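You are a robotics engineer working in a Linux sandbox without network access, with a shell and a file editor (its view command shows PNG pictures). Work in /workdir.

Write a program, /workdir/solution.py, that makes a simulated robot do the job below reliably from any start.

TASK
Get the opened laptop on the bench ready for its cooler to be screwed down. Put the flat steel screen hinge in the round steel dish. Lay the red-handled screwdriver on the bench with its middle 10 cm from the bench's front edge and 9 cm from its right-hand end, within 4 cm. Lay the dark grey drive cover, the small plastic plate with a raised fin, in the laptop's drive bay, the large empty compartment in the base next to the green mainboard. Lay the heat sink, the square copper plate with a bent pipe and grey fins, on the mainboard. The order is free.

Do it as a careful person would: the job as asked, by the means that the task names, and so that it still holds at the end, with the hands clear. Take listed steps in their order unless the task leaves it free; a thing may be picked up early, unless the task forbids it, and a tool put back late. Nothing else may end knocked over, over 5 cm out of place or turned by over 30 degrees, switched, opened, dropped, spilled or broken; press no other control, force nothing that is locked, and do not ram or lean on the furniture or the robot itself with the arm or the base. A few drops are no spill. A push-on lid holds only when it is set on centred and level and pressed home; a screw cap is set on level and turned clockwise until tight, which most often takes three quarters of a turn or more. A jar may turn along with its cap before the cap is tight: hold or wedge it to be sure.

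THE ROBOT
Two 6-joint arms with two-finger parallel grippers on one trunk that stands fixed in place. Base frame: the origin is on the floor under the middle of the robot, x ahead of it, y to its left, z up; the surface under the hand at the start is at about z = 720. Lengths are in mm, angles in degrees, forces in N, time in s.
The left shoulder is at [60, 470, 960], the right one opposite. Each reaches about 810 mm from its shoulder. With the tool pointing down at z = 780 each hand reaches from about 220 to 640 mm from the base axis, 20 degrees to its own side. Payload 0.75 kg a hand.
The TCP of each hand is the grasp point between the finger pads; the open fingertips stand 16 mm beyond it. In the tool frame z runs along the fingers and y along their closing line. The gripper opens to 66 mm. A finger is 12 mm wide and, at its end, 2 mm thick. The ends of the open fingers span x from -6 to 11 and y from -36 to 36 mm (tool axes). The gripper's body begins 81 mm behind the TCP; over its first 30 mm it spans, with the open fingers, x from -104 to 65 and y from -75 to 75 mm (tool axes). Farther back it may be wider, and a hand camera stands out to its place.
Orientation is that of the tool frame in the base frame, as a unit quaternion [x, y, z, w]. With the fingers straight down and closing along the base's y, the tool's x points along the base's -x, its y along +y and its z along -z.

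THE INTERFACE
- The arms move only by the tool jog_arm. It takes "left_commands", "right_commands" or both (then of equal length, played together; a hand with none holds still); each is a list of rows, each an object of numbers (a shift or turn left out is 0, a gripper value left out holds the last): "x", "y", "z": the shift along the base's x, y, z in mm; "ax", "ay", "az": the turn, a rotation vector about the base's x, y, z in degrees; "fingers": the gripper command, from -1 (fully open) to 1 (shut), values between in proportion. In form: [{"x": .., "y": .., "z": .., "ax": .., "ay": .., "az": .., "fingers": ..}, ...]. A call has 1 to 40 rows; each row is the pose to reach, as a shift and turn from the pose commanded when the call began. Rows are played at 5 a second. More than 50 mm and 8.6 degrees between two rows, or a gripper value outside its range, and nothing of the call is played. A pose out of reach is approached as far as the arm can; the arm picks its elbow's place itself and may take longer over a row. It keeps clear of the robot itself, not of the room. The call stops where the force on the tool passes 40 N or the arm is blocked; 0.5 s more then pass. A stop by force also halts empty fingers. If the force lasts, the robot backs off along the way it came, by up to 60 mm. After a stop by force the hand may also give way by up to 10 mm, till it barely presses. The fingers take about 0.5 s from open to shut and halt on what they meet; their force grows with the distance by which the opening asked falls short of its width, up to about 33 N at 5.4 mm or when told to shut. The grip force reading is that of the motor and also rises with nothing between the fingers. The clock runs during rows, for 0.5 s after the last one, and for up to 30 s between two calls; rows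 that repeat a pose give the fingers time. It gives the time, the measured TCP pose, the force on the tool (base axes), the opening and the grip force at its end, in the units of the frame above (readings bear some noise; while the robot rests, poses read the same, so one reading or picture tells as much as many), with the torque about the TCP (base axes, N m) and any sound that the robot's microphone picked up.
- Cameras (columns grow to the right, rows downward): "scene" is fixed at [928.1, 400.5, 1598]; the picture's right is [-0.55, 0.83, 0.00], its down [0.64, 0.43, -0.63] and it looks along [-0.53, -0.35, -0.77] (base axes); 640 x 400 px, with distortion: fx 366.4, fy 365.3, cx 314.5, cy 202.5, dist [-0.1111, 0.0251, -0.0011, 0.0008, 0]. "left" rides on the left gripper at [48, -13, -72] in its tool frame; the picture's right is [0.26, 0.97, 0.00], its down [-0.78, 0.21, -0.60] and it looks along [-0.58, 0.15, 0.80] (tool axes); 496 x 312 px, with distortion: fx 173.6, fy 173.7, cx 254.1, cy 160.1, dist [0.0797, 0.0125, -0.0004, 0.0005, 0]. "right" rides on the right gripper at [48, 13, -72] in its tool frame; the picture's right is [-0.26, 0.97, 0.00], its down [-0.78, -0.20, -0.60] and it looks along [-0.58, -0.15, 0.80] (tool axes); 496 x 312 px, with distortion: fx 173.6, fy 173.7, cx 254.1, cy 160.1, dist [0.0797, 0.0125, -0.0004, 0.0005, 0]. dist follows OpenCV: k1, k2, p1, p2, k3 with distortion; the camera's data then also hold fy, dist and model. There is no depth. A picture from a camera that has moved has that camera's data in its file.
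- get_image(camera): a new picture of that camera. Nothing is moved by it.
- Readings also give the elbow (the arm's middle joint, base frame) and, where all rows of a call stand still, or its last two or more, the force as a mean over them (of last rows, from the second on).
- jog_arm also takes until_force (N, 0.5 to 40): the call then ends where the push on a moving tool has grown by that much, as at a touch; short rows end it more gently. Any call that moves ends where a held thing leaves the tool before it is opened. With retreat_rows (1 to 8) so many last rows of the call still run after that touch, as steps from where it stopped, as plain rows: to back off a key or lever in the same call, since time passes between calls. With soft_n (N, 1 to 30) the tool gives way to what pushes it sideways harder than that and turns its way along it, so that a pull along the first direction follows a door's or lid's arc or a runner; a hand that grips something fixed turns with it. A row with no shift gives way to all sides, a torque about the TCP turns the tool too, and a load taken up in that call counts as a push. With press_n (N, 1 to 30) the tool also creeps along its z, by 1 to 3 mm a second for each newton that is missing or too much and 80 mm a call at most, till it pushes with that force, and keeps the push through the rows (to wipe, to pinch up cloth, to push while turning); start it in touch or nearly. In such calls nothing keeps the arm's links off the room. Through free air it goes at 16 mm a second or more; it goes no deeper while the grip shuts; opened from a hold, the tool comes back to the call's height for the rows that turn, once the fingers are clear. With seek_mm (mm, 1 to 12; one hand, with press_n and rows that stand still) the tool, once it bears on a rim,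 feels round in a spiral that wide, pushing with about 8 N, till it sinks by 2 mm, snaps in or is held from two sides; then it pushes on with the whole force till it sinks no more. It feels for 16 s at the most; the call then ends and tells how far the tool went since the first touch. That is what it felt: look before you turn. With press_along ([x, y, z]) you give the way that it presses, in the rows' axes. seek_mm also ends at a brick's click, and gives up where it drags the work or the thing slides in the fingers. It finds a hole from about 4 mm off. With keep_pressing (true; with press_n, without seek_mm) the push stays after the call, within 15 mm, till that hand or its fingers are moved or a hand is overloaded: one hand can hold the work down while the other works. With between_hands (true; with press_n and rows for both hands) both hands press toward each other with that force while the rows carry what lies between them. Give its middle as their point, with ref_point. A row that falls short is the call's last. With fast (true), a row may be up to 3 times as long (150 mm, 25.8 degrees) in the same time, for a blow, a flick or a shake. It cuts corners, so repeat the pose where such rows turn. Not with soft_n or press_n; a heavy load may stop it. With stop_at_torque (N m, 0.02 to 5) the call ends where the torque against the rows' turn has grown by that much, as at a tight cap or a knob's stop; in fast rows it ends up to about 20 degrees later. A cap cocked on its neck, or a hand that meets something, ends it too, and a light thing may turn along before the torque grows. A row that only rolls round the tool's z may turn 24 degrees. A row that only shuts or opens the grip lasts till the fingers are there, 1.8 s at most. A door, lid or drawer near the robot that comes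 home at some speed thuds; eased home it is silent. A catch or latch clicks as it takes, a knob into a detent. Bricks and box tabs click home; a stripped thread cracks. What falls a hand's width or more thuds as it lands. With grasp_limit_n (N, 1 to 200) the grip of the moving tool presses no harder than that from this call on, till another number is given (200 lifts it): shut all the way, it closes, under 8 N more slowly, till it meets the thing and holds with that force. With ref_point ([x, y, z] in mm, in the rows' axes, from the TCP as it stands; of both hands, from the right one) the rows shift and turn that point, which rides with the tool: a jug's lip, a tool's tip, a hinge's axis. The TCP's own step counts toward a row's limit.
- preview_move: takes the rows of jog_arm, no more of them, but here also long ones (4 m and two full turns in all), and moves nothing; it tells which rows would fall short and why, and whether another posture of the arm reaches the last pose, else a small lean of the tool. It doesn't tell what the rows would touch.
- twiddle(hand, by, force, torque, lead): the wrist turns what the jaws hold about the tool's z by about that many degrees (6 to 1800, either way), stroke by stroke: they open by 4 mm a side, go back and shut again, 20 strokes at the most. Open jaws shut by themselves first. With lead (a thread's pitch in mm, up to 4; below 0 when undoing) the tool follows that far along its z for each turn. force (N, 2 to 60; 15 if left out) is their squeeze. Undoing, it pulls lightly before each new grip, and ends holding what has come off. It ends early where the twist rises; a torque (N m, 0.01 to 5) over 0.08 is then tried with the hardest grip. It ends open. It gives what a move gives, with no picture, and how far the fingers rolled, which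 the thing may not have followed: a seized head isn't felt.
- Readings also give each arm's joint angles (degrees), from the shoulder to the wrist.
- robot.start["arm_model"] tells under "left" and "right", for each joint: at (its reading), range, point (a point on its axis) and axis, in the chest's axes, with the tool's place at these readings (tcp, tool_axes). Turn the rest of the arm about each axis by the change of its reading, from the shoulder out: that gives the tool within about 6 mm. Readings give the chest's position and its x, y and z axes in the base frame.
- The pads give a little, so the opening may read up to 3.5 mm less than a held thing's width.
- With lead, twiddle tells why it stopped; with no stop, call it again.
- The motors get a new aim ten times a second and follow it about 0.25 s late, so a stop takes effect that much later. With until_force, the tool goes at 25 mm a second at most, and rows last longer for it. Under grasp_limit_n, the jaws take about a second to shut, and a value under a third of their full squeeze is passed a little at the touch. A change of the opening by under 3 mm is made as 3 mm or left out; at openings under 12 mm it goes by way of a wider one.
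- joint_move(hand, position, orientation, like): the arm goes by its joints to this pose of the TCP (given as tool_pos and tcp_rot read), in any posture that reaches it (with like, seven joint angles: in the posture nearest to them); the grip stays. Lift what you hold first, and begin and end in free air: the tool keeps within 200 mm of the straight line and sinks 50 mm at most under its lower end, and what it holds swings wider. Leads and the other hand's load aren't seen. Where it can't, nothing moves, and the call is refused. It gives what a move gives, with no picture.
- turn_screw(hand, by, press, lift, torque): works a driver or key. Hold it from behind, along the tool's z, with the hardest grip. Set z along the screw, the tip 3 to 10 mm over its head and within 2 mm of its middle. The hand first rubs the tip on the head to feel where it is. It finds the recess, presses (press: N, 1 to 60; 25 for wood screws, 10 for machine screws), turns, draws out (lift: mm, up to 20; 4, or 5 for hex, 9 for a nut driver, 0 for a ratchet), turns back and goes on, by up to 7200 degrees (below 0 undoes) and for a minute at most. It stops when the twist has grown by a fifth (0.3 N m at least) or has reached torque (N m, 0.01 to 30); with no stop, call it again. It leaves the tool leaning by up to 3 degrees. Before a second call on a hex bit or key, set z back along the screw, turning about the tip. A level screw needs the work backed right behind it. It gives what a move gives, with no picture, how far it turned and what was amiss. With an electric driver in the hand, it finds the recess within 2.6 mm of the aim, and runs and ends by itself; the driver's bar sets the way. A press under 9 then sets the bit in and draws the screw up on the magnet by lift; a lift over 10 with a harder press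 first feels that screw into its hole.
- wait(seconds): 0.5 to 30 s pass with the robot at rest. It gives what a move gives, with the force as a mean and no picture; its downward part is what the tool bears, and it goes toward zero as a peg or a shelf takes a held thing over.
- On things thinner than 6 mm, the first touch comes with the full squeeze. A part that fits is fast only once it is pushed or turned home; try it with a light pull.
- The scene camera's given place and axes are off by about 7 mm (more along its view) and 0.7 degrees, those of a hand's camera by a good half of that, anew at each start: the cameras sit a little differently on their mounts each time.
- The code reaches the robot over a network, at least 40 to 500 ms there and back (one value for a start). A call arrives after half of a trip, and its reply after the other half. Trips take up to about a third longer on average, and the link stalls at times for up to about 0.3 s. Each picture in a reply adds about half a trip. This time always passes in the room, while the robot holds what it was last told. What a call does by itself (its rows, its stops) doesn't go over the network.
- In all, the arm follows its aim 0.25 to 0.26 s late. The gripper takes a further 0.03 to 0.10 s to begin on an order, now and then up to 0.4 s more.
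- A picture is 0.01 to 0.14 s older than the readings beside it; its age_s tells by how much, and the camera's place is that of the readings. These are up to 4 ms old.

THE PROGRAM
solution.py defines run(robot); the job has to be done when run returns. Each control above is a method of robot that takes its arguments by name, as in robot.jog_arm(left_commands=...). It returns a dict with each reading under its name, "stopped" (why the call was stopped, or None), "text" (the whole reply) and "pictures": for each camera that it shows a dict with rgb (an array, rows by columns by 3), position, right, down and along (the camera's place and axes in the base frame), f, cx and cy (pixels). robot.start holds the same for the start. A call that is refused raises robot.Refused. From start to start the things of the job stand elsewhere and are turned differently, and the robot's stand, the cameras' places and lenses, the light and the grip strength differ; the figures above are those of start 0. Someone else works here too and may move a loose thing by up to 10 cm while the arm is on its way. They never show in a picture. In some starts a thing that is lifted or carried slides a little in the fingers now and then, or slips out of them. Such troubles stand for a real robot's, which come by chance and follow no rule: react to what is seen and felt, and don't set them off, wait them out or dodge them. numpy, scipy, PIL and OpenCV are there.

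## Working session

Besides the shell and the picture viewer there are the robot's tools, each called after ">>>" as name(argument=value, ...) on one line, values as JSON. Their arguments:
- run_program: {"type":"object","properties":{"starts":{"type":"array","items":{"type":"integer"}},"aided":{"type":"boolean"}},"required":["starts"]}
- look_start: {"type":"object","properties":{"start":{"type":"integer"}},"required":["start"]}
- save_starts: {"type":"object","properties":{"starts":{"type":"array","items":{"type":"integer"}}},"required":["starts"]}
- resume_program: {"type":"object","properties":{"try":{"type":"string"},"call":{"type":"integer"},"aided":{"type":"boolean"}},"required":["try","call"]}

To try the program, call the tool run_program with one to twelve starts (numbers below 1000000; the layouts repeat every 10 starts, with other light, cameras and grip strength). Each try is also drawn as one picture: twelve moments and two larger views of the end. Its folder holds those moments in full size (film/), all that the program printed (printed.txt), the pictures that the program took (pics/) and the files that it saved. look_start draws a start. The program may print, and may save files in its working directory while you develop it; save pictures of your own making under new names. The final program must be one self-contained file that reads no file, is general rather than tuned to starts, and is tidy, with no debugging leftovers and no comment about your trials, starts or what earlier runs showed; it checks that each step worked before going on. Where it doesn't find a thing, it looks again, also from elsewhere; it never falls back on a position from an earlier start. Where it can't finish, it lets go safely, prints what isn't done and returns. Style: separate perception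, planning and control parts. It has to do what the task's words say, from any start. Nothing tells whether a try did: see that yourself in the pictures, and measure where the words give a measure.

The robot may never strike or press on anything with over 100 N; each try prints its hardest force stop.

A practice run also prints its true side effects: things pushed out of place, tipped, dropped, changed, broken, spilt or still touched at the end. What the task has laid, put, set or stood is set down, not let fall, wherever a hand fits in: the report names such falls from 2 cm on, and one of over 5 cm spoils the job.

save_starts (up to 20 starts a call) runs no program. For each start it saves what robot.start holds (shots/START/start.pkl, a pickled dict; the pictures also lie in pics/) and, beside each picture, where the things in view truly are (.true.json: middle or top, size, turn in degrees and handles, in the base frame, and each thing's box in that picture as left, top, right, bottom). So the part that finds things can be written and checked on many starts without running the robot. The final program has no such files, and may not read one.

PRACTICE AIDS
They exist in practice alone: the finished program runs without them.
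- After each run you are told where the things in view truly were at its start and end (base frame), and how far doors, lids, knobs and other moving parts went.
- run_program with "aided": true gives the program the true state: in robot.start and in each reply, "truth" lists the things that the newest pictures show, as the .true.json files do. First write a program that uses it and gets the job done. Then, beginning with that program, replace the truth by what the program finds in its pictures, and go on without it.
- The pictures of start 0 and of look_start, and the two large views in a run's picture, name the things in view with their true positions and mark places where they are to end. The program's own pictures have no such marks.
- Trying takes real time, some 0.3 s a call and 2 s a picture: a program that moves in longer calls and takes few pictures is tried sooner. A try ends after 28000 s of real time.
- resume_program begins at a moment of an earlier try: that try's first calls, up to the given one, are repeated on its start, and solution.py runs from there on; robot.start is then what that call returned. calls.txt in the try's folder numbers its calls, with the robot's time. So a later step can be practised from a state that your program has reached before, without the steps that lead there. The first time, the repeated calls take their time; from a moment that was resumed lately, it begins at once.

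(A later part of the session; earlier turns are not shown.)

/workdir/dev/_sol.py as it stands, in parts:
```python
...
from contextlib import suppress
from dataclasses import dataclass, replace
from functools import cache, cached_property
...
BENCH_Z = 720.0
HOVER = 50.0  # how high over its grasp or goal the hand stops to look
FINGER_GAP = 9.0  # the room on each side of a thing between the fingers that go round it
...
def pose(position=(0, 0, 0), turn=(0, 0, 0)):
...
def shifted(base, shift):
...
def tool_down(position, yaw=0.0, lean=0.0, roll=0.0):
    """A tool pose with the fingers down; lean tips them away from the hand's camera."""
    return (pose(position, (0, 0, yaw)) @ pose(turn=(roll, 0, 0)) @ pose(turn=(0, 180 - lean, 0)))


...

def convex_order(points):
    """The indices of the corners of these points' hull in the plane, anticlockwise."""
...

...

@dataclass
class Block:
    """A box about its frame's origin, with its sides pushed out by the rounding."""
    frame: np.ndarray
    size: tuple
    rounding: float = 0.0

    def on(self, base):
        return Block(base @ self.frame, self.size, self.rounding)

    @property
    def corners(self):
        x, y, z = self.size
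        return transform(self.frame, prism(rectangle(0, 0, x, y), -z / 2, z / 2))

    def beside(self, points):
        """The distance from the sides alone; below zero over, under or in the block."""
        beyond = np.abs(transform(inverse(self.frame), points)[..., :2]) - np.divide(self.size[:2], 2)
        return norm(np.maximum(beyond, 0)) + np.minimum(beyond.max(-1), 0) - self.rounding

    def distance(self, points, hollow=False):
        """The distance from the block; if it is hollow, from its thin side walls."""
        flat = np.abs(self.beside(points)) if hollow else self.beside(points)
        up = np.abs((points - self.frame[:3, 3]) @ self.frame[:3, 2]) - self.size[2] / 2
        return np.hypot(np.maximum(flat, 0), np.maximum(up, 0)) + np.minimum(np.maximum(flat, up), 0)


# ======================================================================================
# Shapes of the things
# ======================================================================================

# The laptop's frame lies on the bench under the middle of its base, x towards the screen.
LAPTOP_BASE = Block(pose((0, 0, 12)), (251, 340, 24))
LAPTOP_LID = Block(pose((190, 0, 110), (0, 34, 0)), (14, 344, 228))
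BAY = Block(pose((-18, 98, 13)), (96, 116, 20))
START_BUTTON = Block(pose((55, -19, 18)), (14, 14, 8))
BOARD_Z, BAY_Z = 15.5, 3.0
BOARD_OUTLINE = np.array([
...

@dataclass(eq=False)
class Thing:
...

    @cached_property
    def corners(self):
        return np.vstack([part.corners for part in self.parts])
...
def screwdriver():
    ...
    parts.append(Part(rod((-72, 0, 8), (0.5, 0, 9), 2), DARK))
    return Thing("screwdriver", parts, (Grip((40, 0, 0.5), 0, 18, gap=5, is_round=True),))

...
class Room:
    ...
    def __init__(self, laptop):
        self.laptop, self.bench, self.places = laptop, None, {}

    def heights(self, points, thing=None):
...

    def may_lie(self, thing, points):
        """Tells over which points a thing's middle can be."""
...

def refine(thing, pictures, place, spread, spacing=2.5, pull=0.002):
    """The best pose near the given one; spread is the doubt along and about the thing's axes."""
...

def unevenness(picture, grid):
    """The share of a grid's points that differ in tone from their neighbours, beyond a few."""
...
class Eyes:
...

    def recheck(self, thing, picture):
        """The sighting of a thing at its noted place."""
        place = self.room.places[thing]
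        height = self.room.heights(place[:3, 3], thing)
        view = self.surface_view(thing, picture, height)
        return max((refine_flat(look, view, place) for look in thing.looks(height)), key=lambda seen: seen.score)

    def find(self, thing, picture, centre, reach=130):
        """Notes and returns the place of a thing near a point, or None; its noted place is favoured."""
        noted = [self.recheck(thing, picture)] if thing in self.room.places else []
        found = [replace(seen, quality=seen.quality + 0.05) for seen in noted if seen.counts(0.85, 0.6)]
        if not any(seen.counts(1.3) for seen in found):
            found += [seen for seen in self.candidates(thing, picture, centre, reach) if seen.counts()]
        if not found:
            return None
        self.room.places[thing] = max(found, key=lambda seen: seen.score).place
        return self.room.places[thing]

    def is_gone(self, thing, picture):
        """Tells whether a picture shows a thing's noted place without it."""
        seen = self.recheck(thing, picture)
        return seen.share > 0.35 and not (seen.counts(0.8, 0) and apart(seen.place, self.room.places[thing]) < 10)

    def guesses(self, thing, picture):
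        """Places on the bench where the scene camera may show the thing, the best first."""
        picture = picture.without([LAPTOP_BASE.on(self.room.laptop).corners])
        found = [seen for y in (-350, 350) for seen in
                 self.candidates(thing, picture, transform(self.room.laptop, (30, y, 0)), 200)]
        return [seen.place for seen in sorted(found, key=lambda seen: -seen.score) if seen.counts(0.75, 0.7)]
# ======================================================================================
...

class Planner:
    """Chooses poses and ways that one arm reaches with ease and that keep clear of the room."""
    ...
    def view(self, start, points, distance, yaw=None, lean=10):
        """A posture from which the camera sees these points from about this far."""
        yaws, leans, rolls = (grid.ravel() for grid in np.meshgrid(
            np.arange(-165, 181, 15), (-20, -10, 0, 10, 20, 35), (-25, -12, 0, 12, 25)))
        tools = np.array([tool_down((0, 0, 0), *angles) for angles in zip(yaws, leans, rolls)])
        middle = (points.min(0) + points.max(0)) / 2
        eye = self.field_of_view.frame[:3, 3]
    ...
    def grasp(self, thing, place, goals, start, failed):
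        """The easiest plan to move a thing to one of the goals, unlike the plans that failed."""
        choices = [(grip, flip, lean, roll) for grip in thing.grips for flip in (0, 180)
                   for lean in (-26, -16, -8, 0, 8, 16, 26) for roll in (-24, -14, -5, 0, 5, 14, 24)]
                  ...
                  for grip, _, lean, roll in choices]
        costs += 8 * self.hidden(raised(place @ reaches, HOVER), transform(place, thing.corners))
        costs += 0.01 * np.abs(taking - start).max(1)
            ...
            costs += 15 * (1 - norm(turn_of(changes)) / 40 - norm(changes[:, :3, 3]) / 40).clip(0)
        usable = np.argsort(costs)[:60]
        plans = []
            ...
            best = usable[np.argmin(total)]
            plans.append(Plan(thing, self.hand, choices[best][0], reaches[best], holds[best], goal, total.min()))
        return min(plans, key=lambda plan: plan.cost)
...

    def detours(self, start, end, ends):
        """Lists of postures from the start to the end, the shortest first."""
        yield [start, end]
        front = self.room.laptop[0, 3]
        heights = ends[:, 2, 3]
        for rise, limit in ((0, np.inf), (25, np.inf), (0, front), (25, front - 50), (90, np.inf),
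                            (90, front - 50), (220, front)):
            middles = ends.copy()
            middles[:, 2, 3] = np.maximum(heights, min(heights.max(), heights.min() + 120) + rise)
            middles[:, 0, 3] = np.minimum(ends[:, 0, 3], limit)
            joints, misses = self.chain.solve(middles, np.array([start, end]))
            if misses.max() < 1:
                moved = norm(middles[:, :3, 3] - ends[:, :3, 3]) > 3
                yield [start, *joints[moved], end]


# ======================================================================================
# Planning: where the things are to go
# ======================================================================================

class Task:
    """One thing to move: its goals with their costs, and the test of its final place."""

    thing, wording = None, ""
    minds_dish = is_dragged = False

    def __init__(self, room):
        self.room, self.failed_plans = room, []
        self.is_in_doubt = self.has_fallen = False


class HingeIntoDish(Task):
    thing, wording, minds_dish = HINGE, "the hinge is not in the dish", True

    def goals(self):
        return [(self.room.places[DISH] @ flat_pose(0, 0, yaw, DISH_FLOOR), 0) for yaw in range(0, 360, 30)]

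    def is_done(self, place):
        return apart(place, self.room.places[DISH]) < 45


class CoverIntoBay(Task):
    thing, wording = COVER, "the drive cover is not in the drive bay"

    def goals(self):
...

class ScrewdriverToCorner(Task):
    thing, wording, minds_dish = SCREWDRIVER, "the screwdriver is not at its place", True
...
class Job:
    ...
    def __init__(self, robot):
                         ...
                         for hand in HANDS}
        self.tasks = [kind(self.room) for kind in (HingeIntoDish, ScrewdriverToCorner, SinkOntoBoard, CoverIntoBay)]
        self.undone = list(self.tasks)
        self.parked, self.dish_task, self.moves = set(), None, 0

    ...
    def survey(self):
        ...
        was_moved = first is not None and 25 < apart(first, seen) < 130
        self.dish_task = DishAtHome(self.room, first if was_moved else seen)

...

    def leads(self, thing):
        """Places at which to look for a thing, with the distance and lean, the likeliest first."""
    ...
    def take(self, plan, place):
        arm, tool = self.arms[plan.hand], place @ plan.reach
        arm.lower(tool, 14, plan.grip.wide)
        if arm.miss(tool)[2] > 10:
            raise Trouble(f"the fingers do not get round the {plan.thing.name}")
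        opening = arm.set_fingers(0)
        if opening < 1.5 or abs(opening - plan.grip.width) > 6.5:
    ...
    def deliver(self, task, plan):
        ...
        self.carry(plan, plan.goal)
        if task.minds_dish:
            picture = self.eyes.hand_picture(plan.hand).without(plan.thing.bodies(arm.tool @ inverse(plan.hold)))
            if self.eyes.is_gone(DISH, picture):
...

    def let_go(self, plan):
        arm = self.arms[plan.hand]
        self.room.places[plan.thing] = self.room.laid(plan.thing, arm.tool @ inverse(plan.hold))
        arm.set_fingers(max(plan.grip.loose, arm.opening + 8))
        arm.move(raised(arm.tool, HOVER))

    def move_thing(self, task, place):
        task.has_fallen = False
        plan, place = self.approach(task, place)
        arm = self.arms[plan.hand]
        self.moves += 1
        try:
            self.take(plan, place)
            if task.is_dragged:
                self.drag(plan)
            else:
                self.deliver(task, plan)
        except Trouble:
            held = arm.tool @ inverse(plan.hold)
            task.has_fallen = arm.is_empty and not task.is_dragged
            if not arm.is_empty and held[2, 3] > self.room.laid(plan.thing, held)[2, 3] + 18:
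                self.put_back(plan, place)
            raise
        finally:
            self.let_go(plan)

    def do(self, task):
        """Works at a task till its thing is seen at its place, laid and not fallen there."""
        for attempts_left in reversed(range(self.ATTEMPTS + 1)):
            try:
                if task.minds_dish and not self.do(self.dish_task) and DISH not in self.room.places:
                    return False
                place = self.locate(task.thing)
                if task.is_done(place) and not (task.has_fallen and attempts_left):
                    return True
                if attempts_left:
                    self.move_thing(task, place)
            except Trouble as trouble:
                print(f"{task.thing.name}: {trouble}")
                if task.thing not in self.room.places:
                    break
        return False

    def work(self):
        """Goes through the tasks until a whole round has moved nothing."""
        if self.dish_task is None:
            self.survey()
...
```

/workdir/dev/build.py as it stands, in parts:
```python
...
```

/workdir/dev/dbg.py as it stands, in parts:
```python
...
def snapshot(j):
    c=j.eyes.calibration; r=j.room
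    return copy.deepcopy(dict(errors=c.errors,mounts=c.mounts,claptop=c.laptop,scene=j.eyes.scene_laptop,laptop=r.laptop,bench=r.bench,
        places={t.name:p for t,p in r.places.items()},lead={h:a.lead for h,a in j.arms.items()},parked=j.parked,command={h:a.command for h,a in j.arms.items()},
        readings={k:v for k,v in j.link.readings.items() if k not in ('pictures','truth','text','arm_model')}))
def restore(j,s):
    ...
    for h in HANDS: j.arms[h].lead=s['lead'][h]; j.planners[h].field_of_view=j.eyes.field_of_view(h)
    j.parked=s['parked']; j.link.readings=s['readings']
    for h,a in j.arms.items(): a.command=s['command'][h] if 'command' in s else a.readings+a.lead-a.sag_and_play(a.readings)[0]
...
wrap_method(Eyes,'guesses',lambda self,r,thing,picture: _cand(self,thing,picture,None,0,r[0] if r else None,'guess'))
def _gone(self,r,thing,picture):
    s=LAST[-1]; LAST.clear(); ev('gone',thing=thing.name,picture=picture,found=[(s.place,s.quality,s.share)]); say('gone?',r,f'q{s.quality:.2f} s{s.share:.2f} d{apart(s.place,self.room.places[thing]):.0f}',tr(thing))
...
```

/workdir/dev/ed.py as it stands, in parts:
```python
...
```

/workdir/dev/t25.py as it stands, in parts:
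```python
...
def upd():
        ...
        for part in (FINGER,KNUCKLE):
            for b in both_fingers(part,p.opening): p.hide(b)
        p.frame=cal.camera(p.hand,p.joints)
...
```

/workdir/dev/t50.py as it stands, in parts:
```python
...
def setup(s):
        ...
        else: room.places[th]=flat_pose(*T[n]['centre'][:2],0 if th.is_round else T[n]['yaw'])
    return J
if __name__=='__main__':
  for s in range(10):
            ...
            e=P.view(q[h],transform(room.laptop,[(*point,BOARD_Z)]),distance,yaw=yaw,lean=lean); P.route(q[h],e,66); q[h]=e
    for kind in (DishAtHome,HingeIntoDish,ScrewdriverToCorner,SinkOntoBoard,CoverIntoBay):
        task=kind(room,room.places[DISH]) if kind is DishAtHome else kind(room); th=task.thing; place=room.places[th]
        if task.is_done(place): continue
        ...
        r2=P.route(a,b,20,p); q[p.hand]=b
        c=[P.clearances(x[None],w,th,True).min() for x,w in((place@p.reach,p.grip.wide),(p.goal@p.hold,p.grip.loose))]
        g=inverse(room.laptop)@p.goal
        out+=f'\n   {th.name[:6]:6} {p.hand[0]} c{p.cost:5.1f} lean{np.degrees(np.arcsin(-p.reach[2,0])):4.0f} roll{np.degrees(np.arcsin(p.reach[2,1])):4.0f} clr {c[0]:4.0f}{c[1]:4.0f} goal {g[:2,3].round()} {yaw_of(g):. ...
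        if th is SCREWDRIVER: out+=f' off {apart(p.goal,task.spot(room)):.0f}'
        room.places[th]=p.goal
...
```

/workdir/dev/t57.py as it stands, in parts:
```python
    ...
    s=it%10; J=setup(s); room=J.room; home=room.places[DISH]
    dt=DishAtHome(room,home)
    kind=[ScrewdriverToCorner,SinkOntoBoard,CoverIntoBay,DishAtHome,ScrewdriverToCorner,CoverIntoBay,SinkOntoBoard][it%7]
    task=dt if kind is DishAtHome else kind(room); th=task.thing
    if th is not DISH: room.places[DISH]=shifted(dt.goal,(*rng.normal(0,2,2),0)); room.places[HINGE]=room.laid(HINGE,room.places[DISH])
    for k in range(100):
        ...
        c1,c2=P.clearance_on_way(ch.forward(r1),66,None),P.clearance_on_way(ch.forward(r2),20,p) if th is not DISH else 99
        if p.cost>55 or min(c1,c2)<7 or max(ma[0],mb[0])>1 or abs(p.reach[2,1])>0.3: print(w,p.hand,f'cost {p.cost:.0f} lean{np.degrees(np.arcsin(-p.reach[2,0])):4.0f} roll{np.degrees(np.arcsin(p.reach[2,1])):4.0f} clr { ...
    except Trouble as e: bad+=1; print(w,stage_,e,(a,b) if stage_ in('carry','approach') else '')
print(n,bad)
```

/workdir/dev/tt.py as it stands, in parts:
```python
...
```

```bash
cd /workdir/dev; python3 - <<'E'
from ed import *
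between('21_things','@dataclass\nclass Grip','@dataclass(eq=False)','''@dataclass
class Grip:
    """Where the fingertips go in a thing's frame, the tool's yaw, and the thing's width there.

    On letting go the fingers open by the gap on each side.
    """
    point: tuple
    yaw: float
    width: float
    gap: float = FINGER_GAP
    is_round: bool = False
    cost: float = 0.0

    @property
    def loose(self):
        return self.width + 2 * self.gap


''')
sub('21_things',"    return Thing(\"screwdriver\", parts, (Grip((40, 0, 0.5), 0, 18, gap=5, is_round=True),))",
'''    grips = tuple(Grip((x, 0, 0.5), 0, width, gap=5, is_round=True, cost=cost)
                  for x, width, cost in ((40, 18, 0), (60, 18, 8), (12, 13, 15), (-25, 4, 35)))
    return Thing("screwdriver", parts, grips)''')
sub('10_geometry','''    return (pose(position, (0, 0, yaw)) @ pose(turn=(roll, 0, 0)) @ pose(turn=(0, 180 - lean, 0)))''',
'''    about_x, about_y, about_z = (np.multiply.outer(angle, axis)
                                 for angle, axis in zip((roll, 180 - lean, yaw), np.eye(3)))
    return pose(position, about_z) @ pose(turn=about_x) @ pose(turn=about_y)''',
'''def convex_order(''','''def combinations(*choices):
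    """For each of the choices, its value in every combination of them."""
    return [grid.ravel() for grid in np.meshgrid(*choices)]


def convex_order(''')
between('50_plan','@dataclass\nclass Plan','class Planner','''@dataclass
class Plan:
    """A way to move a thing to a goal.

    Reach and hold are the tool's poses in the thing's frame, before and after the fingers shut.
    """
    thing: Thing
    hand: str
    grip: Grip
    opening: float
    reach: np.ndarray
    hold: np.ndarray
    goal: np.ndarray
    cost: float


@cache
def ways_to_take(thing):
    """Grips, openings, reaches, holds and costs for the ways in which a hand can take a thing.

    The shutting fingers turn the thing till it lies flat on their pads, so a twist of the tool
    is lost, and so is a roll unless the thing is round.
    """
    index, flip, lean, roll, twist = combinations(
        range(len(thing.grips)), (0, 180), (-38, -26, -16, -8, 0, 8, 16, 26, 38),
        (-24, -14, -5, 0, 5, 14, 24), (0,) if thing.is_round else (-30, 0, 30))
    grips = [thing.grips[number] for number in index]
    tips, yaw, width, _, is_round, costs = map(np.array, zip(*map(astuple, grips)))
    tips = tips + np.outer(width / 2 * np.sin(np.radians(np.abs(roll))), (0, 0, 1))
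    openings = np.minimum(width + 2 * FINGER_GAP + np.abs(twist) / 3, FULL_OPENING)
    reaches = tool_down(tips, yaw + flip + twist, lean, roll) @ pose(-FINGERTIP)
    holds = tool_down(tips, yaw + flip, lean, roll * is_round) @ pose(-FINGERTIP)
    costs = costs + (lean / 9) ** 2 + (roll / np.where(is_round, 8, 3.5)) ** 2 + (roll / 13) ** 4 + (twist / 7) ** 2
    return grips, openings, reaches, holds, costs


''')
between('50_plan','        choices = [(grip, flip','        costs += 8 * self.hidden','''        grips, openings, reaches, holds, own_costs = ways_to_take(thing)
        loose = np.array([grip.loose for grip in grips])
        taking, costs = self.at_place(thing, place, reaches, openings)
        costs += own_costs
''')
sub('50_plan',"plans.append(Plan(thing, self.hand, choices[best][0], reaches[best], holds[best], goal, total.min()))",
"plans.append(Plan(thing, self.hand, grips[best], openings[best], reaches[best], holds[best],\n                              goal, total.min()))",
'''        yaws, leans, rolls = (grid.ravel() for grid in np.meshgrid(
            np.arange(-165, 181, 15), (-20, -10, 0, 10, 20, 35), (-25, -12, 0, 12, 25)))
        tools = np.array([tool_down((0, 0, 0), *angles) for angles in zip(yaws, leans, rolls)])
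''','''        yaws, leans, rolls = combinations(
            np.arange(-165, 181, 15), (-20, -10, 0, 10, 20, 35), (-25, -12, 0, 12, 25))
        tools = tool_down((0, 0, 0), yaws, leans, rolls)
''',"np.argsort(costs)[:60]","np.argsort(costs)[:80]")
sub('00_head',"from dataclasses import dataclass, replace","from dataclasses import astuple, dataclass, replace")
sub('70_job','''        arm.lower(tool, 14, plan.grip.wide)
        if arm.miss(tool)[2] > 10:
            raise Trouble(f"the fingers do not get round the {plan.thing.name}")
''','''        # The lower finger of a rolled hand rises as it shuts, so the hand follows it down.
        dip = (plan.opening - plan.grip.width) / 2 * abs(tool[2, 1])
        arm.lower(raised(tool, dip), 14, plan.opening)
        if arm.miss(tool)[2] > dip + 10:
            raise Trouble(f"the fingers do not get round the {plan.thing.name}")
        if dip > 1.5:
            arm.move(raised(arm.tool, -dip), opening=plan.grip.width + 4)
''')
sub('/workdir/dev/t50.py',"p.grip.wide","p.opening")
sub('/workdir/dev/t57.py',"if p.cost>55 or","if p.cost>65 or","clr {c1:.0f}","g{th.grips.index(p.grip)} w{p.opening-p.grip.width-18:.0f} clr {c1:.0f}","or abs(p.reach[2,1])>0.3","")
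E
python3 t57.py 1 140 > /tmp/a.txt 2>&1 & sleep 3; python3 t57.py 2 140 > /tmp/b.txt 2>&1; wait; cat /tmp/a.txt /tmp/b.txt | cut -c1-150
```

```text
0 screwdriver [ 643. -122.] y-157 right cost 47 lean  16 roll  14 g1 w0 clr 23 2 miss 0 0
1 screwdriver [ 641. -125.] y-38 right cost 194 lean  24 roll  24 g0 w10 clr -6 7 miss 0 0
2 heat sink [265. 404.] y45 left cost 6 lean   0 roll  -5 g0 w0 clr 42 7 miss 0 0
5 screwdriver [697. -95.] y-108 carry the right hand has no clear way (array([ 25.96,  60.66,  49.8 ,   6.25,  35.02, 124.29]), array([  1.06,  34.65,
6 screwdriver [684. -62.] y-131 carry the right hand has no clear way (array([ 29.14,  57.64,  58.26,  18.13,  27.73, 145.04]), array([-0.25, 39.92, 9
7 drive cover [680. 459.] y-137 left cost 48 lean -26 roll   5 g2 w0 clr 13 7 miss 0 0
3 screwdriver [ 699. -115.] y-173 carry the right hand has no clear way (array([ 29.55,  55.21,  62.66,  10.96,  24.82, -15.9 ]), array([  -5.11,   41
7 screwdriver [ 709. -218.] y64 right cost 81 lean -37 roll  14 g3 w0 clr 30 18 miss 0 0
7 screwdriver [ 701. -301.] y64 right cost 67 lean -24 roll  24 g0 w0 clr 29 12 miss 0 0
1 screwdriver [ 647. -204.] y-38 right cost 97 lean   0 roll  24 g0 w10 clr 27 20 miss 0 0
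1 screwdriver [ 650. -149.] y-38 right cost 151 lean  -7 roll  24 g3 w10 clr 10 -3 miss 0 0
2 screwdriver [ 563. -102.] y-67 right cost 20 lean -16 roll  14 g1 w0 clr 28 -1 miss 0 0
5 screwdriver [690. -82.] y-108 carry the right hand has no clear way (array([ 27.42,  60.37,  50.39,   4.85,  34.59, 126.61]), array([  1.06,  34.65,
6 screwdriver [646. -44.] y-131 carry the right hand has no clear way (array([ 34.07,  58.34,  51.81,   3.12,  43.49, 162.1 ]), array([  2.83,  24.12,
2 heat sink [255. 412.] y45 left cost 6 lean   0 roll  -5 g0 w0 clr 38 1 miss 0 0
7 screwdriver [ 639. -158.] y64 right cost 66 lean -16 roll  14 g3 w0 clr 33 -5 miss 0 0
140 5
7 screwdriver [ 704. -295.] y64 right cost 69 lean -24 roll  24 g0 w0 clr 28 18 miss 0 0
1 screwdriver [ 486. -234.] y-38 plan no hand can move the screwdriver 
2 screwdriver [ 669. -150.] y-67 right cost 75 lean -24 roll  24 g0 w10 clr 23 12 miss 0 0
0 screwdriver [ 603. -104.] y-157 carry the right hand has no clear way (array([31.01, 48.83, 68.54, 15.59, 45.62,  0.66]), array([   6.88,   32.03,  
9 drive cover [586. 512.] y-7 left cost 26 lean   8 roll   5 g0 w0 clr 28 3 miss 0 0
1 screwdriver [ 625. -239.] y-38 right cost 70 lean   0 roll -14 g0 w0 clr 34 13 miss 0 0
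4 screwdriver [ 604. -168.] y95 carry the right hand has no clear way (array([ 29.06,  57.22,  52.05,  11.52,  52.08, 106.42]), array([ 13.9 ,  17.37,
1 screwdriver [ 648. -141.] y-38 right cost 166 lean  -7 roll  24 g3 w10 clr 2 -6 miss 0 0
5 screwdriver [645. -48.] y-108 right cost 34 lean -25 roll  14 g1 w0 clr 34 -5 miss 0 0
2 screwdriver [ 629. -110.] y-67 carry the right hand has no clear way (array([23.74, 61.89, 44.74, 20.44, 51.  , 77.46]), array([  5.01,  26.84, 115.
6 screwdriver [648. -45.] y-131 carry the right hand has no clear way (array([ 33.96,  58.61,  51.27,   3.17,  43.76, 161.97]), array([  2.83,  24.12,
7 screwdriver [ 660. -165.] y64 carry the right hand has no clear way (array([ 23.53,  54.68,  59.84,  11.23,  37.5 , -50.97]), array([  -0.27,   21.6
140 6
```

```bash
cd /workdir/dev; sed -n 7,36p ../runs/021_start107/dbg.txt | grep -v "plan\|fingers 23" | cut -c1-130;  python3 tt.py 021_start107 | grep dish | head -20
```

```text
[45] find dish [ 454. -323.  720.] y0 t0 q0.64 s0.94   T [ 451. -325.  741.] y168 t0 z720.0
[47] find dish [ 451.9 -322.1  720. ] y0 t0 q0.74 s0.76   T [ 451. -325.  741.] y168 t0 z720.0
[52] lowered open 23.2 miss [-2.5 -2.4 -0.5] f [-9.5, -4.9, 3.1]
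[53] fingers 0 5.6
[56] dragged open 5.6 miss [0.4 2.  0.6] f [-13.6, -4.3, 9.7]
[60] find dish [ 474.9 -303.9  720. ] y0 t0 q0.68 s0.80   T [ 473. -306.  741.] y157 t0 z720.0
[62] find dish [ 473.5 -303.6  720. ] y0 t0 q0.74 s0.79   T [ 473. -306.  741.] y157 t0 z720.0
[66] lowered open 22.8 miss [-0.8 -0.9  0.6] f [3.3, 2.4, 5.7]
[67] fingers 0 5.6
[70] dragged open 5.6 miss [ 0.9  2.  -0. ] f [-5.2, 0.2, 7.7]
[74] find dish [ 490.4 -292.5  720. ] y-0 t0 q0.67 s0.97   T [ 488. -295.  741.] y160 t0 z720.0
[76] find dish [ 488.4 -292.5  720. ] y-0 t0 q0.71 s0.79   T [ 488. -295.  741.] y160 t0 z720.0
[81] lowered open 22.8 miss [-0.6 -1.1  0.5] f [-3.8, -1.2, 6.0]
[82] fingers 0 5.6
[83] dragged open 5.6 miss [ 0.   1.  -0.7] f [12.2, 7.1, -6.3]
[87] find dish [ 488.9 -293.1  720. ] y1 t0 q0.66 s0.98   T [ 486. -296.  741.] y163 t0 z720.0
[89] find dish [ 487.  -292.6  720. ] y1 t0 q0.73 s0.80   T [ 486. -296.  741.] y163 t0 z720.0
[93] lowered open 22.4 miss [-0.9  0.   0.9] f [-4.6, -4.1, 4.1]
[94] fingers 0 5.6
[97] dragged open 5.6 miss [-1.  -0.1  0. ] f [3.0, 5.5, -4.1]
[101] find dish [ 486.7 -295.7  720. ] y0 t0 q0.68 s0.95   T [ 484. -298.  741.] y165 t0 z720.0
[103] find hinge [415.3 -51.9 735.5] y0 t0 q0.79 s0.84 next q0.38 s0.79  T [415. -55. 739.] y0 t0 z736.0
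53 (since 52) screw dish ((444.0, -329.0, 741.0), 161, 0) [720.0, 762.0]
54 (since 53) screw dish ((466.0, -309.0, 743.0), 154, 3) [717.0, 770.0]
55 (since 54) screw dish ((469.0, -306.0, 743.0), 154, 3) [717.0, 769.0]
56 (since 55) screw dish ((474.0, -305.0, 743.0), 157, 2) [718.0, 768.0]
57 (since 56) screw dish ((473.0, -306.0, 741.0), 157, 0) [720.0, 762.0]
67 (since 66) screw dish ((474.0, -304.0, 741.0), 160, 0) [720.0, 762.0]
68 (since 67) screw dish ((484.0, -297.0, 742.0), 160, 1) [719.0, 764.0]
69 (since 68) screw dish ((487.0, -295.0, 741.0), 160, 0) [720.0, 763.0]
70 (since 69) screw dish ((488.0, -295.0, 741.0), 160, 0) [720.0, 763.0]
82 (since 81) screw dish ((487.0, -294.0, 741.0), 161, 0) [720.0, 762.0]
83 (since 82) screw dish ((486.0, -295.0, 741.0), 163, 0) [720.0, 762.0]
84 (since 83) screw dish ((486.0, -296.0, 741.0), 163, 0) [720.0, 762.0]
94 (since 93) screw dish ((485.0, -294.0, 741.0), 163, 0) [720.0, 762.0]
96 (since 95) screw dish ((485.0, -295.0, 741.0), 164, 0) [720.0, 762.0]
97 (since 96) screw dish ((484.0, -298.0, 741.0), 165, 0) [720.0, 762.0]
```

```bash
cd /workdir/dev; python3 - <<'E'
from ed import *
between('51_tasks','class Task:','class CoverIntoBay','''class Task:
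    """One thing to move: its goals with their costs, and the test of its final place.

    Another task may have to prepare the goal. After a mishap the thing's pose is in doubt.
    """

    thing, wording = None, ""

    def __init__(self, room, preparation=None):
        self.room, self.preparation, self.failed_plans = room, preparation, []
        self.is_in_doubt = self.has_fallen = False


class HingeIntoDish(Task):
    thing, wording = HINGE, "the hinge is not in the dish"

    def goals(self):
        return [(self.room.places[DISH] @ flat_pose(0, 0, yaw, DISH_FLOOR), 0) for yaw in range(0, 360, 30)]

    def is_done(self, place):
        return DISH in self.room.places and apart(place, self.room.places[DISH]) < 45


''')
between('51_tasks','class ScrewdriverToCorner',None,'''def screwdriver_spot(room):
    return room.bench @ pose((100, 90, 0))


def dish_off_spot(room, distance, farthest):
    """The dish's first place, shifted to this distance from the screwdriver's, but only so far."""
    away = room.dish_home[:3, 3] - screwdriver_spot(room)[:3, 3]
    return shifted(room.dish_home, np.clip(distance - norm(away), 0, farthest) * away / max(norm(away), 1e-6))


def shifts_within(*radii):
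    return np.vstack([(0, 0), *(circle(radius, 16) for radius in radii)])


SCREWDRIVER_AXIS = at_height([(x, 0) for x in range(-72, 73, 12)], 9)
DISH_BERTH = 78.0  # from the dish's middle to the axis of a screwdriver that lies under its rim


class ScrewdriverToCorner(Task):
    """Its goals leave room for the dish where it is, and where it will have to end."""

    thing, wording = SCREWDRIVER, "the screwdriver is not at its place"

    def goals(self):
        spot, last_dish = screwdriver_spot(self.room), dish_off_spot(self.room, DISH_BERTH, 36)
        places = spot @ np.array([flat_pose(*shift, yaw, 0) for shift in shifts_within(8, 14, 18, 22, 26)
                                  for yaw in range(0, 360, 15)])
        axes = transform(places, SCREWDRIVER_AXIS)
        clearance = self.room.distances(axes, SCREWDRIVER).min((0, 2)) - 9
        inside_edges = transform(inverse(self.room.bench), axes)[..., :2].min((1, 2))
        costs = (apart(places, spot) / 7) ** 2 + 2 * (12 - clearance).clip(0) + 2 * (15 - inside_edges).clip(0)
        costs += 2 * (DISH_BERTH - norm(axes - last_dish[:3, 3]).min(1)).clip(0)
        costs[clearance < 0] = np.inf
        chosen = [turn + 24 * shift for turn in range(24) for shift in np.argsort(costs[turn::24])[:2]]
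        return [(places[index], costs[index]) for index in chosen if np.isfinite(costs[index])]

    def is_done(self, place):
        return apart(place, screwdriver_spot(self.room)) < 31 and place[2, 3] < BENCH_Z + 5


class DishAside(Task):
    """The dish makes way for the hand that lays the screwdriver."""

    thing = DISH

    def goals(self):
        return [(dish_off_spot(self.room, 102, np.inf), 0)]

    def is_done(self, place):
        return apart(place, screwdriver_spot(self.room)) > 86


class DishAtHome(Task):
    """The dish ends as near to where it first stood as the screwdriver allows."""

    thing, wording = DISH, "the dish is not back at its place"

    def goals(self):
        shifts = shifts_within(8, 16, 24, 30, 34, 38)
        places, costs = shifted(self.room.dish_home, at_height(shifts, 0)), norm(shifts)
        if SCREWDRIVER in self.room.places:
            axis = transform(self.room.places[SCREWDRIVER], SCREWDRIVER_AXIS)
            costs += 3 * (DISH_BERTH - norm(places[:, None, :3, 3] - axis).min(1)).clip(0)
        return [(places[np.argmin(costs)], 0)]

    def is_done(self, place):
        return apart(place, self.room.dish_home) < 43


''')
sub('22_room','''        self.laptop, self.bench, self.places = laptop, None, {}
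''','''        self.laptop, self.bench, self.dish_home, self.places = laptop, None, None, {}
''')
sub('50_plan','''        costs += own_costs
''','''        above = raised(place @ reaches, HOVER)
        costs += own_costs + 3 * (8 - self.clearances(above, FULL_OPENING, thing)[0]).clip(0)
''',"self.hidden(raised(place @ reaches, HOVER), transform","self.hidden(above, transform")
between('50_plan','    def detours(',None,'''    def detours(self, start, end, ends):
        """Lists of postures from the start to the end: higher, nearer the robot, out from the lid."""
        yield [start, end]
        front, middle = self.room.laptop[:2, 3]
        x, y, z = ends[:, :3, 3].T
        for rise, limit, side in ((0, np.inf, 0), (25, np.inf, 0), (0, front, 0), (25, front - 50, 0),
                                  (0, np.inf, 300), (25, front + 100, 320), (90, np.inf, 0),
                                  (90, front - 50, 0), (220, front, 0)):
            stations = ends.copy()
            stations[:, 0, 3] = np.minimum(x, limit)
            stations[:, 1, 3] = middle + np.sign(y - middle) * np.maximum(np.abs(y - middle), side * (x > front))
            stations[:, 2, 3] = np.maximum(z, min(z.max(), z.min() + 120) + rise)
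            joints, misses = self.chain.solve(stations, np.array([start, end]))
            if misses.max() < 1:
                moved = norm(stations[:, :3, 3] - ends[:, :3, 3]) > 3
                yield [start, *joints[moved], end]


''')
sub('70_job','''        self.tasks = [kind(self.room) for kind in (HingeIntoDish, ScrewdriverToCorner, SinkOntoBoard, CoverIntoBay)]
''','''        dish_at_home = DishAtHome(self.room)
        self.tasks = [ScrewdriverToCorner(self.room, DishAside(self.room)), dish_at_home,
                      HingeIntoDish(self.room, dish_at_home), SinkOntoBoard(self.room), CoverIntoBay(self.room)]
''',"self.parked, self.dish_task, self.moves = set(), None, 0","self.parked, self.moves = set(), 0",
"self.dish_task = DishAtHome(self.room, first if was_moved else seen)","self.room.dish_home = first if was_moved else seen",
"if self.dish_task is None:","if self.room.dish_home is None:","if task.minds_dish:\n            picture","if task.preparation:\n            picture")
sub('/workdir/dev/dbg.py',"laptop=r.laptop,bench=r.bench,\n","laptop=r.laptop,bench=r.bench,home=r.dish_home,\n","    j.parked=s['parked'];","    r.dish_home=s.get('home'); j.parked=s['parked'];")
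sub('/workdir/dev/t50.py',"    return J\n","    room.dish_home=room.places[DISH]\n    return J\n","(DishAtHome,HingeIntoDish,ScrewdriverToCorner,SinkOntoBoard,CoverIntoBay)","(DishAside,ScrewdriverToCorner,DishAtHome,HingeIntoDish)","kind(room,room.places[DISH]) if kind is DishAtHome else kind(room)","kind(room)",
"        if th is SCREWDRIVER: out+=f' off {apart(p.goal,task.spot(room)):.0f}'","        if th is SCREWDRIVER: out+=f' off {apart(p.goal,screwdriver_spot(room)):.0f}'\n        if th is DISH: out+=f' off {apart(p.goal,room.dish_home):.0f}'")
sub('/workdir/dev/t57.py',"dt=DishAtHome(room,home)","dt=DishAside(room); dt.goal=home if dt.is_done(home) else dt.goals()[0][0]","dt if kind is DishAtHome else kind(room)","kind(room)","room.places[HINGE]=room.laid(HINGE,room.places[DISH])","pass","(a,b) if stage_ in('carry','approach') else ''","''")
E
python3 t50.py | grep -v hinge | cut -c1-120 > /tmp/b.txt & sleep 3; python3 t57.py 1 140 > /tmp/a.txt 2>&1; wait; cat /tmp/b.txt /tmp/a.txt | cut -c1-150
```

```text
0
   dish   r c  2.1 lean   0 roll   0 clr   72  19 goal [ -28. -326.] 0 rows 13 10 4 zmax 97 rclr 65 g1 off 81
   screwd r c 12.2 lean   0 roll   0 clr   34  15 goal [ -84. -436.] 165 rows 5 11 22 zmax 91 rclr 27 g0 off 22
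   dish   r c  1.9 lean   0 roll   0 clr   73 105 goal [ -53. -366.] 0 rows 6 9 4 zmax 97 rclr 74 g2 off 34
1
   dish   r c  2.1 lean   0 roll   0 clr  114  58 goal [ -33. -324.] 0 rows 13 10 4 zmax 97 rclr 87 g1 off 83
   screwd r c 18.6 lean   0 roll  14 clr   41  29 goal [ -84. -436.] -30 rows 5 4 20 zmax 93 rclr 33 g0 off 22
   dish   r c  1.9 lean   0 roll   0 clr   71 104 goal [ -53. -364.] 0 rows 6 9 4 zmax 97 rclr 76 g2 off 38
2
   screwd r c 10.9 lean  -8 roll  14 clr   23  14 goal [ -70. -422.] 15 rows 10 10 35 zmax 93 rclr 22 g0 off 8
3
   screwd r c  6.8 lean  16 roll   0 clr   17  67 goal [ -76. -416.] -60 rows 9 16 34 zmax 157 rclr 21 g0 off 0
4
   screwd r c  2.4 lean   0 roll   5 clr   53  19 goal [ -76. -416.] 150 rows 14 10 21 zmax 92 rclr 33 g0 off 0
5
   screwd r c  6.6 lean -16 roll   5 clr   59  91 goal [ -76. -416.] -45 rows 13 8 23 zmax 91 rclr 18 g0 off 0
6
   screwd r c  6.1 lean  16 roll  -5 clr   65 100 goal [ -76. -416.] -90 rows 10 22 22 zmax 92 rclr 21 g0 off 0
7
   dish   r c  2.1 lean   0 roll   0 clr  117  83 goal [   3. -352.] 0 rows 11 24 4 zmax 97 rclr 87 g3 off 69
   screwd r c 19.0 lean  16 roll -14 clr   12  11 goal [ -82. -422.] 135 rows 5 12 28 zmax 93 rclr 15 g0 off 8
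   dish   r c  1.8 lean   0 roll   0 clr   83  95 goal [ -23. -368.] 0 rows 10 27 4 zmax 97 rclr 77 g3 off 38
8
   screwd r c  6.7 lean   0 roll  14 clr   57  18 goal [ -76. -416.] -15 rows 7 14 19 zmax 93 rclr 30 g0 off 0
9
   screwd r c  6.4 lean   8 roll   5 clr   53  32 goal [ -68. -416.] -135 rows 9 13 14 zmax 67 rclr 16 g0 off 8
1 screwdriver [ 641. -125.] y-38 right cost 177 lean -15 roll  24 g3 w10 clr -7 -6 miss 0 0
7 drive cover [680. 459.] y-137 left cost 48 lean -26 roll   5 g2 w0 clr 13 7 miss 0 0
3 screwdriver [ 699. -115.] y-173 right cost 165 lean  38 roll   0 g1 w10 clr 19 6 miss 0 0
7 screwdriver [ 709. -218.] y64 right cost 69 lean -25 roll  14 g3 w0 clr 33 23 miss 0 0
1 screwdriver [ 650. -149.] y-38 right cost 115 lean -15 roll  24 g3 w10 clr 18 -5 miss 0 0
2 screwdriver [ 563. -102.] y-67 right cost 20 lean -16 roll  14 g1 w0 clr 28 2 miss 0 0
5 screwdriver [690. -82.] y-108 carry the right hand has no clear way 
2 heat sink [255. 412.] y45 left cost 6 lean   0 roll  -5 g0 w0 clr 38 1 miss 0 0
7 screwdriver [ 639. -158.] y64 right cost 44 lean  25 roll -14 g2 w0 clr 34 -4 miss 0 0
140 1
```

```bash
cd /workdir/dev; python3 - <<'E'
from ed import *
between('51_tasks','def dish_off_spot','def shifts_within','')
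sub('51_tasks','''        spot, last_dish = screwdriver_spot(self.room), dish_off_spot(self.room, DISH_BERTH, 36)
''','''        spot, home = screwdriver_spot(self.room), self.room.dish_home[:3, 3]
        away = home - spot[:3, 3]
        last_dish = home + np.clip(DISH_BERTH - norm(away), 0, 36) * away / max(norm(away), 1e-6)
''',"axes - last_dish[:3, 3]","axes - last_dish",
'''        return [(dish_off_spot(self.room, 102, np.inf), 0)]
''','''        shifts = shifts_within(20, 35, 50, 65, 80, 95)
        places = shifted(self.room.dish_home, shifts)
        costs = norm(shifts) + 4 * (102 - apart(places, screwdriver_spot(self.room))).clip(0)
        costs += 0.9 * (125 - self.room.distances(places[:, :3, 3], DISH).min(0)).clip(0)
        return [(places[np.argmin(costs)], 0)]
''',"    return np.vstack([(0, 0), *(circle(radius, 16) for radius in radii)])","    return at_height(np.vstack([(0, 0), *(circle(radius, 16) for radius in radii)]), 0)",
"shifted(self.room.dish_home, at_height(shifts, 0))","shifted(self.room.dish_home, shifts)",
'''np.array([flat_pose(*shift, yaw, 0) for shift in shifts_within(8, 14, 18, 22, 26)
                                  for yaw''','''np.array([pose(shift, (0, 0, yaw)) for shift in shifts_within(8, 14, 18, 22, 26)
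                                  for yaw''')

between('35_eyes','    def recheck(','    def is_gone(','''    def recheck(self, thing, picture):
        """The sighting of a thing at its noted place."""
        place = self.room.places[thing]
        looks, height = thing.all_looks, self.room.heights(place[:3, 3], thing)
        if not self.room.is_askew(thing):
            looks, picture = thing.looks(height), self.surface_view(thing, picture, height)
        return best_of(refine_flat(look, picture, place) for look in looks)

    def find(self, thing, picture, centre, reach=130):
        """Notes and returns the place of a thing near a point, or None; its noted place is favoured."""
        noted = [self.recheck(thing, picture)] if thing in self.room.places else []
        found = [replace(seen, quality=seen.quality + 0.05) for seen in noted if seen.counts(0.85, 0.6)]
        if not any(seen.counts(1.3) or self.room.is_askew(thing) for seen in found):
            found += [seen for seen in self.candidates(thing, picture, centre, reach) if seen.counts()]
        if not found:
            return None
        self.room.places[thing] = best_of(found).place
        return self.room.places[thing]

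    def askew_sighting(self, thing, pictures, centre, reach=90):
        """The best sighting in all these pictures of a thing near a point, which may lie tilted."""
        starts = [(look, place) for picture in pictures for look in thing.all_looks for height in (6, 20)
                  for place in search(look, picture, flat_pose(*centre[:2], 0, BENCH_Z + height), reach, reach,
                                      lambda points: self.room.may_lie(thing, points), 2)]
        found = [refine_tilted(look, pictures, place, 1.0) for look, place in starts]
        found = sorted(found, key=lambda seen: -seen.score)[:3]
        return best_of(refine_tilted(seen.look, pictures, seen.place, 0.5) for seen in found)

''')
sub('32_outline','''def refine(thing''','''def best_of(sightings):
    return max(sightings, key=lambda seen: seen.score, default=None)


def refine(thing''','''def unevenness(''','''def refine_tilted(thing, pictures, place, doubt):
    return refine(thing, pictures, place, doubt * np.array([5, 5, 7, 10, 10, 5]), 4 * doubt)


def unevenness(''')
sub('21_things','''    @cached_property
    def corners(''','''    @property
    def all_looks(self):
        return [*self.looks_on_laptop, *self.looks_off_laptop] or [self]

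    @cached_property
    def corners(''')
sub('22_room','''    def may_lie(''','''    def is_askew(self, thing):
        return tilt_of(self.places[thing]) > 0.01

    def may_lie(''')
sub('70_job','''    def leads(''','''    def examine(self, thing):
        """Looks from several sides at a thing that may lie askew near its noted place."""
        place, pictures, seen = self.room.places[thing], [], None
        hand = self.hand_for(place[:3, 3])
        for distance, yaw, lean in self.SIDE_VIEWS:
            pictures.append(self.look(hand, transform(place, thing.corners), distance * thing.viewing,
                                      yaw=yaw, lean=lean))
            seen = self.eyes.askew_sighting(thing, pictures, place[:3, 3])
            if seen and seen.counts(0.9, 0.7):
                place = self.room.laid(thing, seen.place)
        if not (seen and seen.counts(0.9, 0.8)):
            return None
        is_flat = norm(transform(place, thing.corners) - transform(seen.place, thing.corners)).max() < 6
        self.room.places[thing] = place if is_flat else seen.place
        return self.room.places[thing]

    def leads(''','''    SWEEP =''','''    SIDE_VIEWS = ((1.3, 0, -10), (1.0, -60, 20), (1.0, 60, 20))
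    SWEEP =''')
between('70_job','    def move_thing(','    def work(','''    def move_thing(self, task, place):
        task.has_fallen = False
        plan, place = self.approach(task, place)
        arm = self.arms[plan.hand]
        self.moves += 1
        try:
            self.take(plan, place)
        except Trouble:
            task.failed_plans.append(plan)
            self.let_go(plan, place)
            raise
        try:
            if task.thing is DISH:
                self.drag(plan)
            else:
                self.deliver(task, plan)
        except Trouble:
            held = arm.tool @ inverse(plan.hold)
            task.has_fallen = arm.is_empty and task.thing is not DISH
            if task.has_fallen:
                # A thing that slips lands a little way back along the hand's path.
                back = place[:3, 3] - held[:3, 3]
                self.let_go(plan, shifted(held, back * min(1, 45 / (norm(back) + 1))))
                raise
            task.failed_plans.append(plan)
            if held[2, 3] > self.room.laid(plan.thing, held)[2, 3] + 18:
                self.put_back(plan, place)
            self.let_go(plan, arm.tool @ inverse(plan.hold))
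            raise
        self.let_go(plan, arm.tool @ inverse(plan.hold))

    def do(self, task):
        """Works at a task till its thing is seen at its place, laid and not fallen there."""
        for attempts_left in reversed(range(self.ATTEMPTS + 1)):
            try:
                place = self.examine(task.thing) if task.is_in_doubt else None
                task.is_in_doubt = False
                if place is None:
                    place = self.locate(task.thing)
                if task.is_done(place) and not (task.has_fallen and attempts_left):
                    return True
                if task.preparation and not self.do(task.preparation) and DISH not in self.room.places:
                    return False
                if attempts_left:
                    self.move_thing(task, place)
            except Trouble as trouble:
                print(f"{task.thing.name}: {trouble}")
                if task.thing not in self.room.places:
                    break
                task.is_in_doubt = task.thing is not DISH
        return False

''')
sub('70_job','''    def let_go(self, plan):
        arm = self.arms[plan.hand]
        self.room.places[plan.thing] = self.room.laid(plan.thing, arm.tool @ inverse(plan.hold))
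''','''    def let_go(self, plan, place):
        arm = self.arms[plan.hand]
        self.room.places[plan.thing] = self.room.laid(plan.thing, place)
''')
sub('/workdir/dev/dbg.py','def _gone(','''def _askew(self,r,thing,pictures,centre,reach=90):
    ev('askew',thing=thing.name,picture=pictures[-1],n=len(pictures),centre=centre,found=[(r.place,r.quality,r.share)] if r else [])
    say('askew',thing.name,len(pictures),(fp(r.place)+f' q{r.quality:.2f} s{r.share:.2f} look{thing.all_looks.index(r.look)}') if r else 'NONE',tr(thing))
wrap_method(Eyes,'askew_sighting',_askew)
def _gone(''')
E
cat > x4.py <<'E'
# drop test: the first carry of each thing is let fall somewhere on its way
DROPS={}; RNG=np.random.default_rng(); CUT=[None]; NDROP=1; WHICH=None
_carry=Job.carry; _send=Arm.send; _call=Link.call
def carry(self,plan,goal):
    DROPS[plan.thing]=DROPS.get(plan.thing,0)+1
    if DROPS[plan.thing]>NDROP or (WHICH and plan.thing.name not in WHICH): return _carry(self,plan,goal)
    arm=self.arms[plan.hand]; path=self.planners[plan.hand].route(arm.joints,arm.chain.posture(raised(goal@plan.hold,HOVER))[0][0],arm.opening,plan)
    at=arm.chain.forward(path)[:,:3,3]; s=np.cumsum(np.r_[0,norm(np.diff(at,axis=0))]); k=max(int(np.searchsorted(s,RNG.uniform(0.15,0.9)*s[-1])),1)
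    if k>18: arm.follow(path[:k-10]); path=path[k-10:]; k=10
    CUT[0]=(min(k+1,len(path)-1),1-2*(arm.opening+14)/66); arm.follow(path[:k+4]); arm.send([arm.command]*3,0)
    say('DROP',plan.thing.name,arm.opening); raise Trouble('dropped on purpose')
def call(self,name,**k):
    if CUT[0] and name=='jog_arm':
        for r in list(k.values())[0][CUT[0][0]:]: r['fingers']=CUT[0][1]
        CUT[0]=None
    return _call(self,name,**k)
Job.carry=carry; Link.call=call; Job.ATTEMPTS=4; Job.ROUNDS=1
E
python3 build.py dbg.py x4.py
cat > t59.py <<'E'
from lib import *
LOG,EV=load('021_start105'); E,pic=eyes_at(LOG,160)
for idx in ([162],[160,162],[160,166,174],[171,174]):
    t0=time.time(); ps=[pic(i) for i in idx]; s=E.askew_sighting(SINK,ps,np.array([450,290,720.])); print(idx,s.place[:3,3],yaw_of(s.place),tilt_of(s.place),s.quality,s.share,time.time()-t0)
E
python3 t59.py
```

```text
[162] [454.22 313.93 736.7 ] 16.890388579008082 3.4728517014411677 0.9094442633429807 0.6281132425027933 1.3595895767211914
[160, 162] [453.97 312.93 733.55] 17.137725763597366 12.054998814326138 0.8381260659340773 0.7439475369282826 3.1537137031555176
[160, 166, 174] [454.42 312.84 732.84] 17.494617977334563 12.93198380184107 0.7754181076309116 0.7891351706582407 5.9183266162872314
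[171, 174] [455.91 312.02 732.87] 15.9970054354438 13.656544919688127 0.8373939000439518 0.8665478815028661 2.9904909133911133
```

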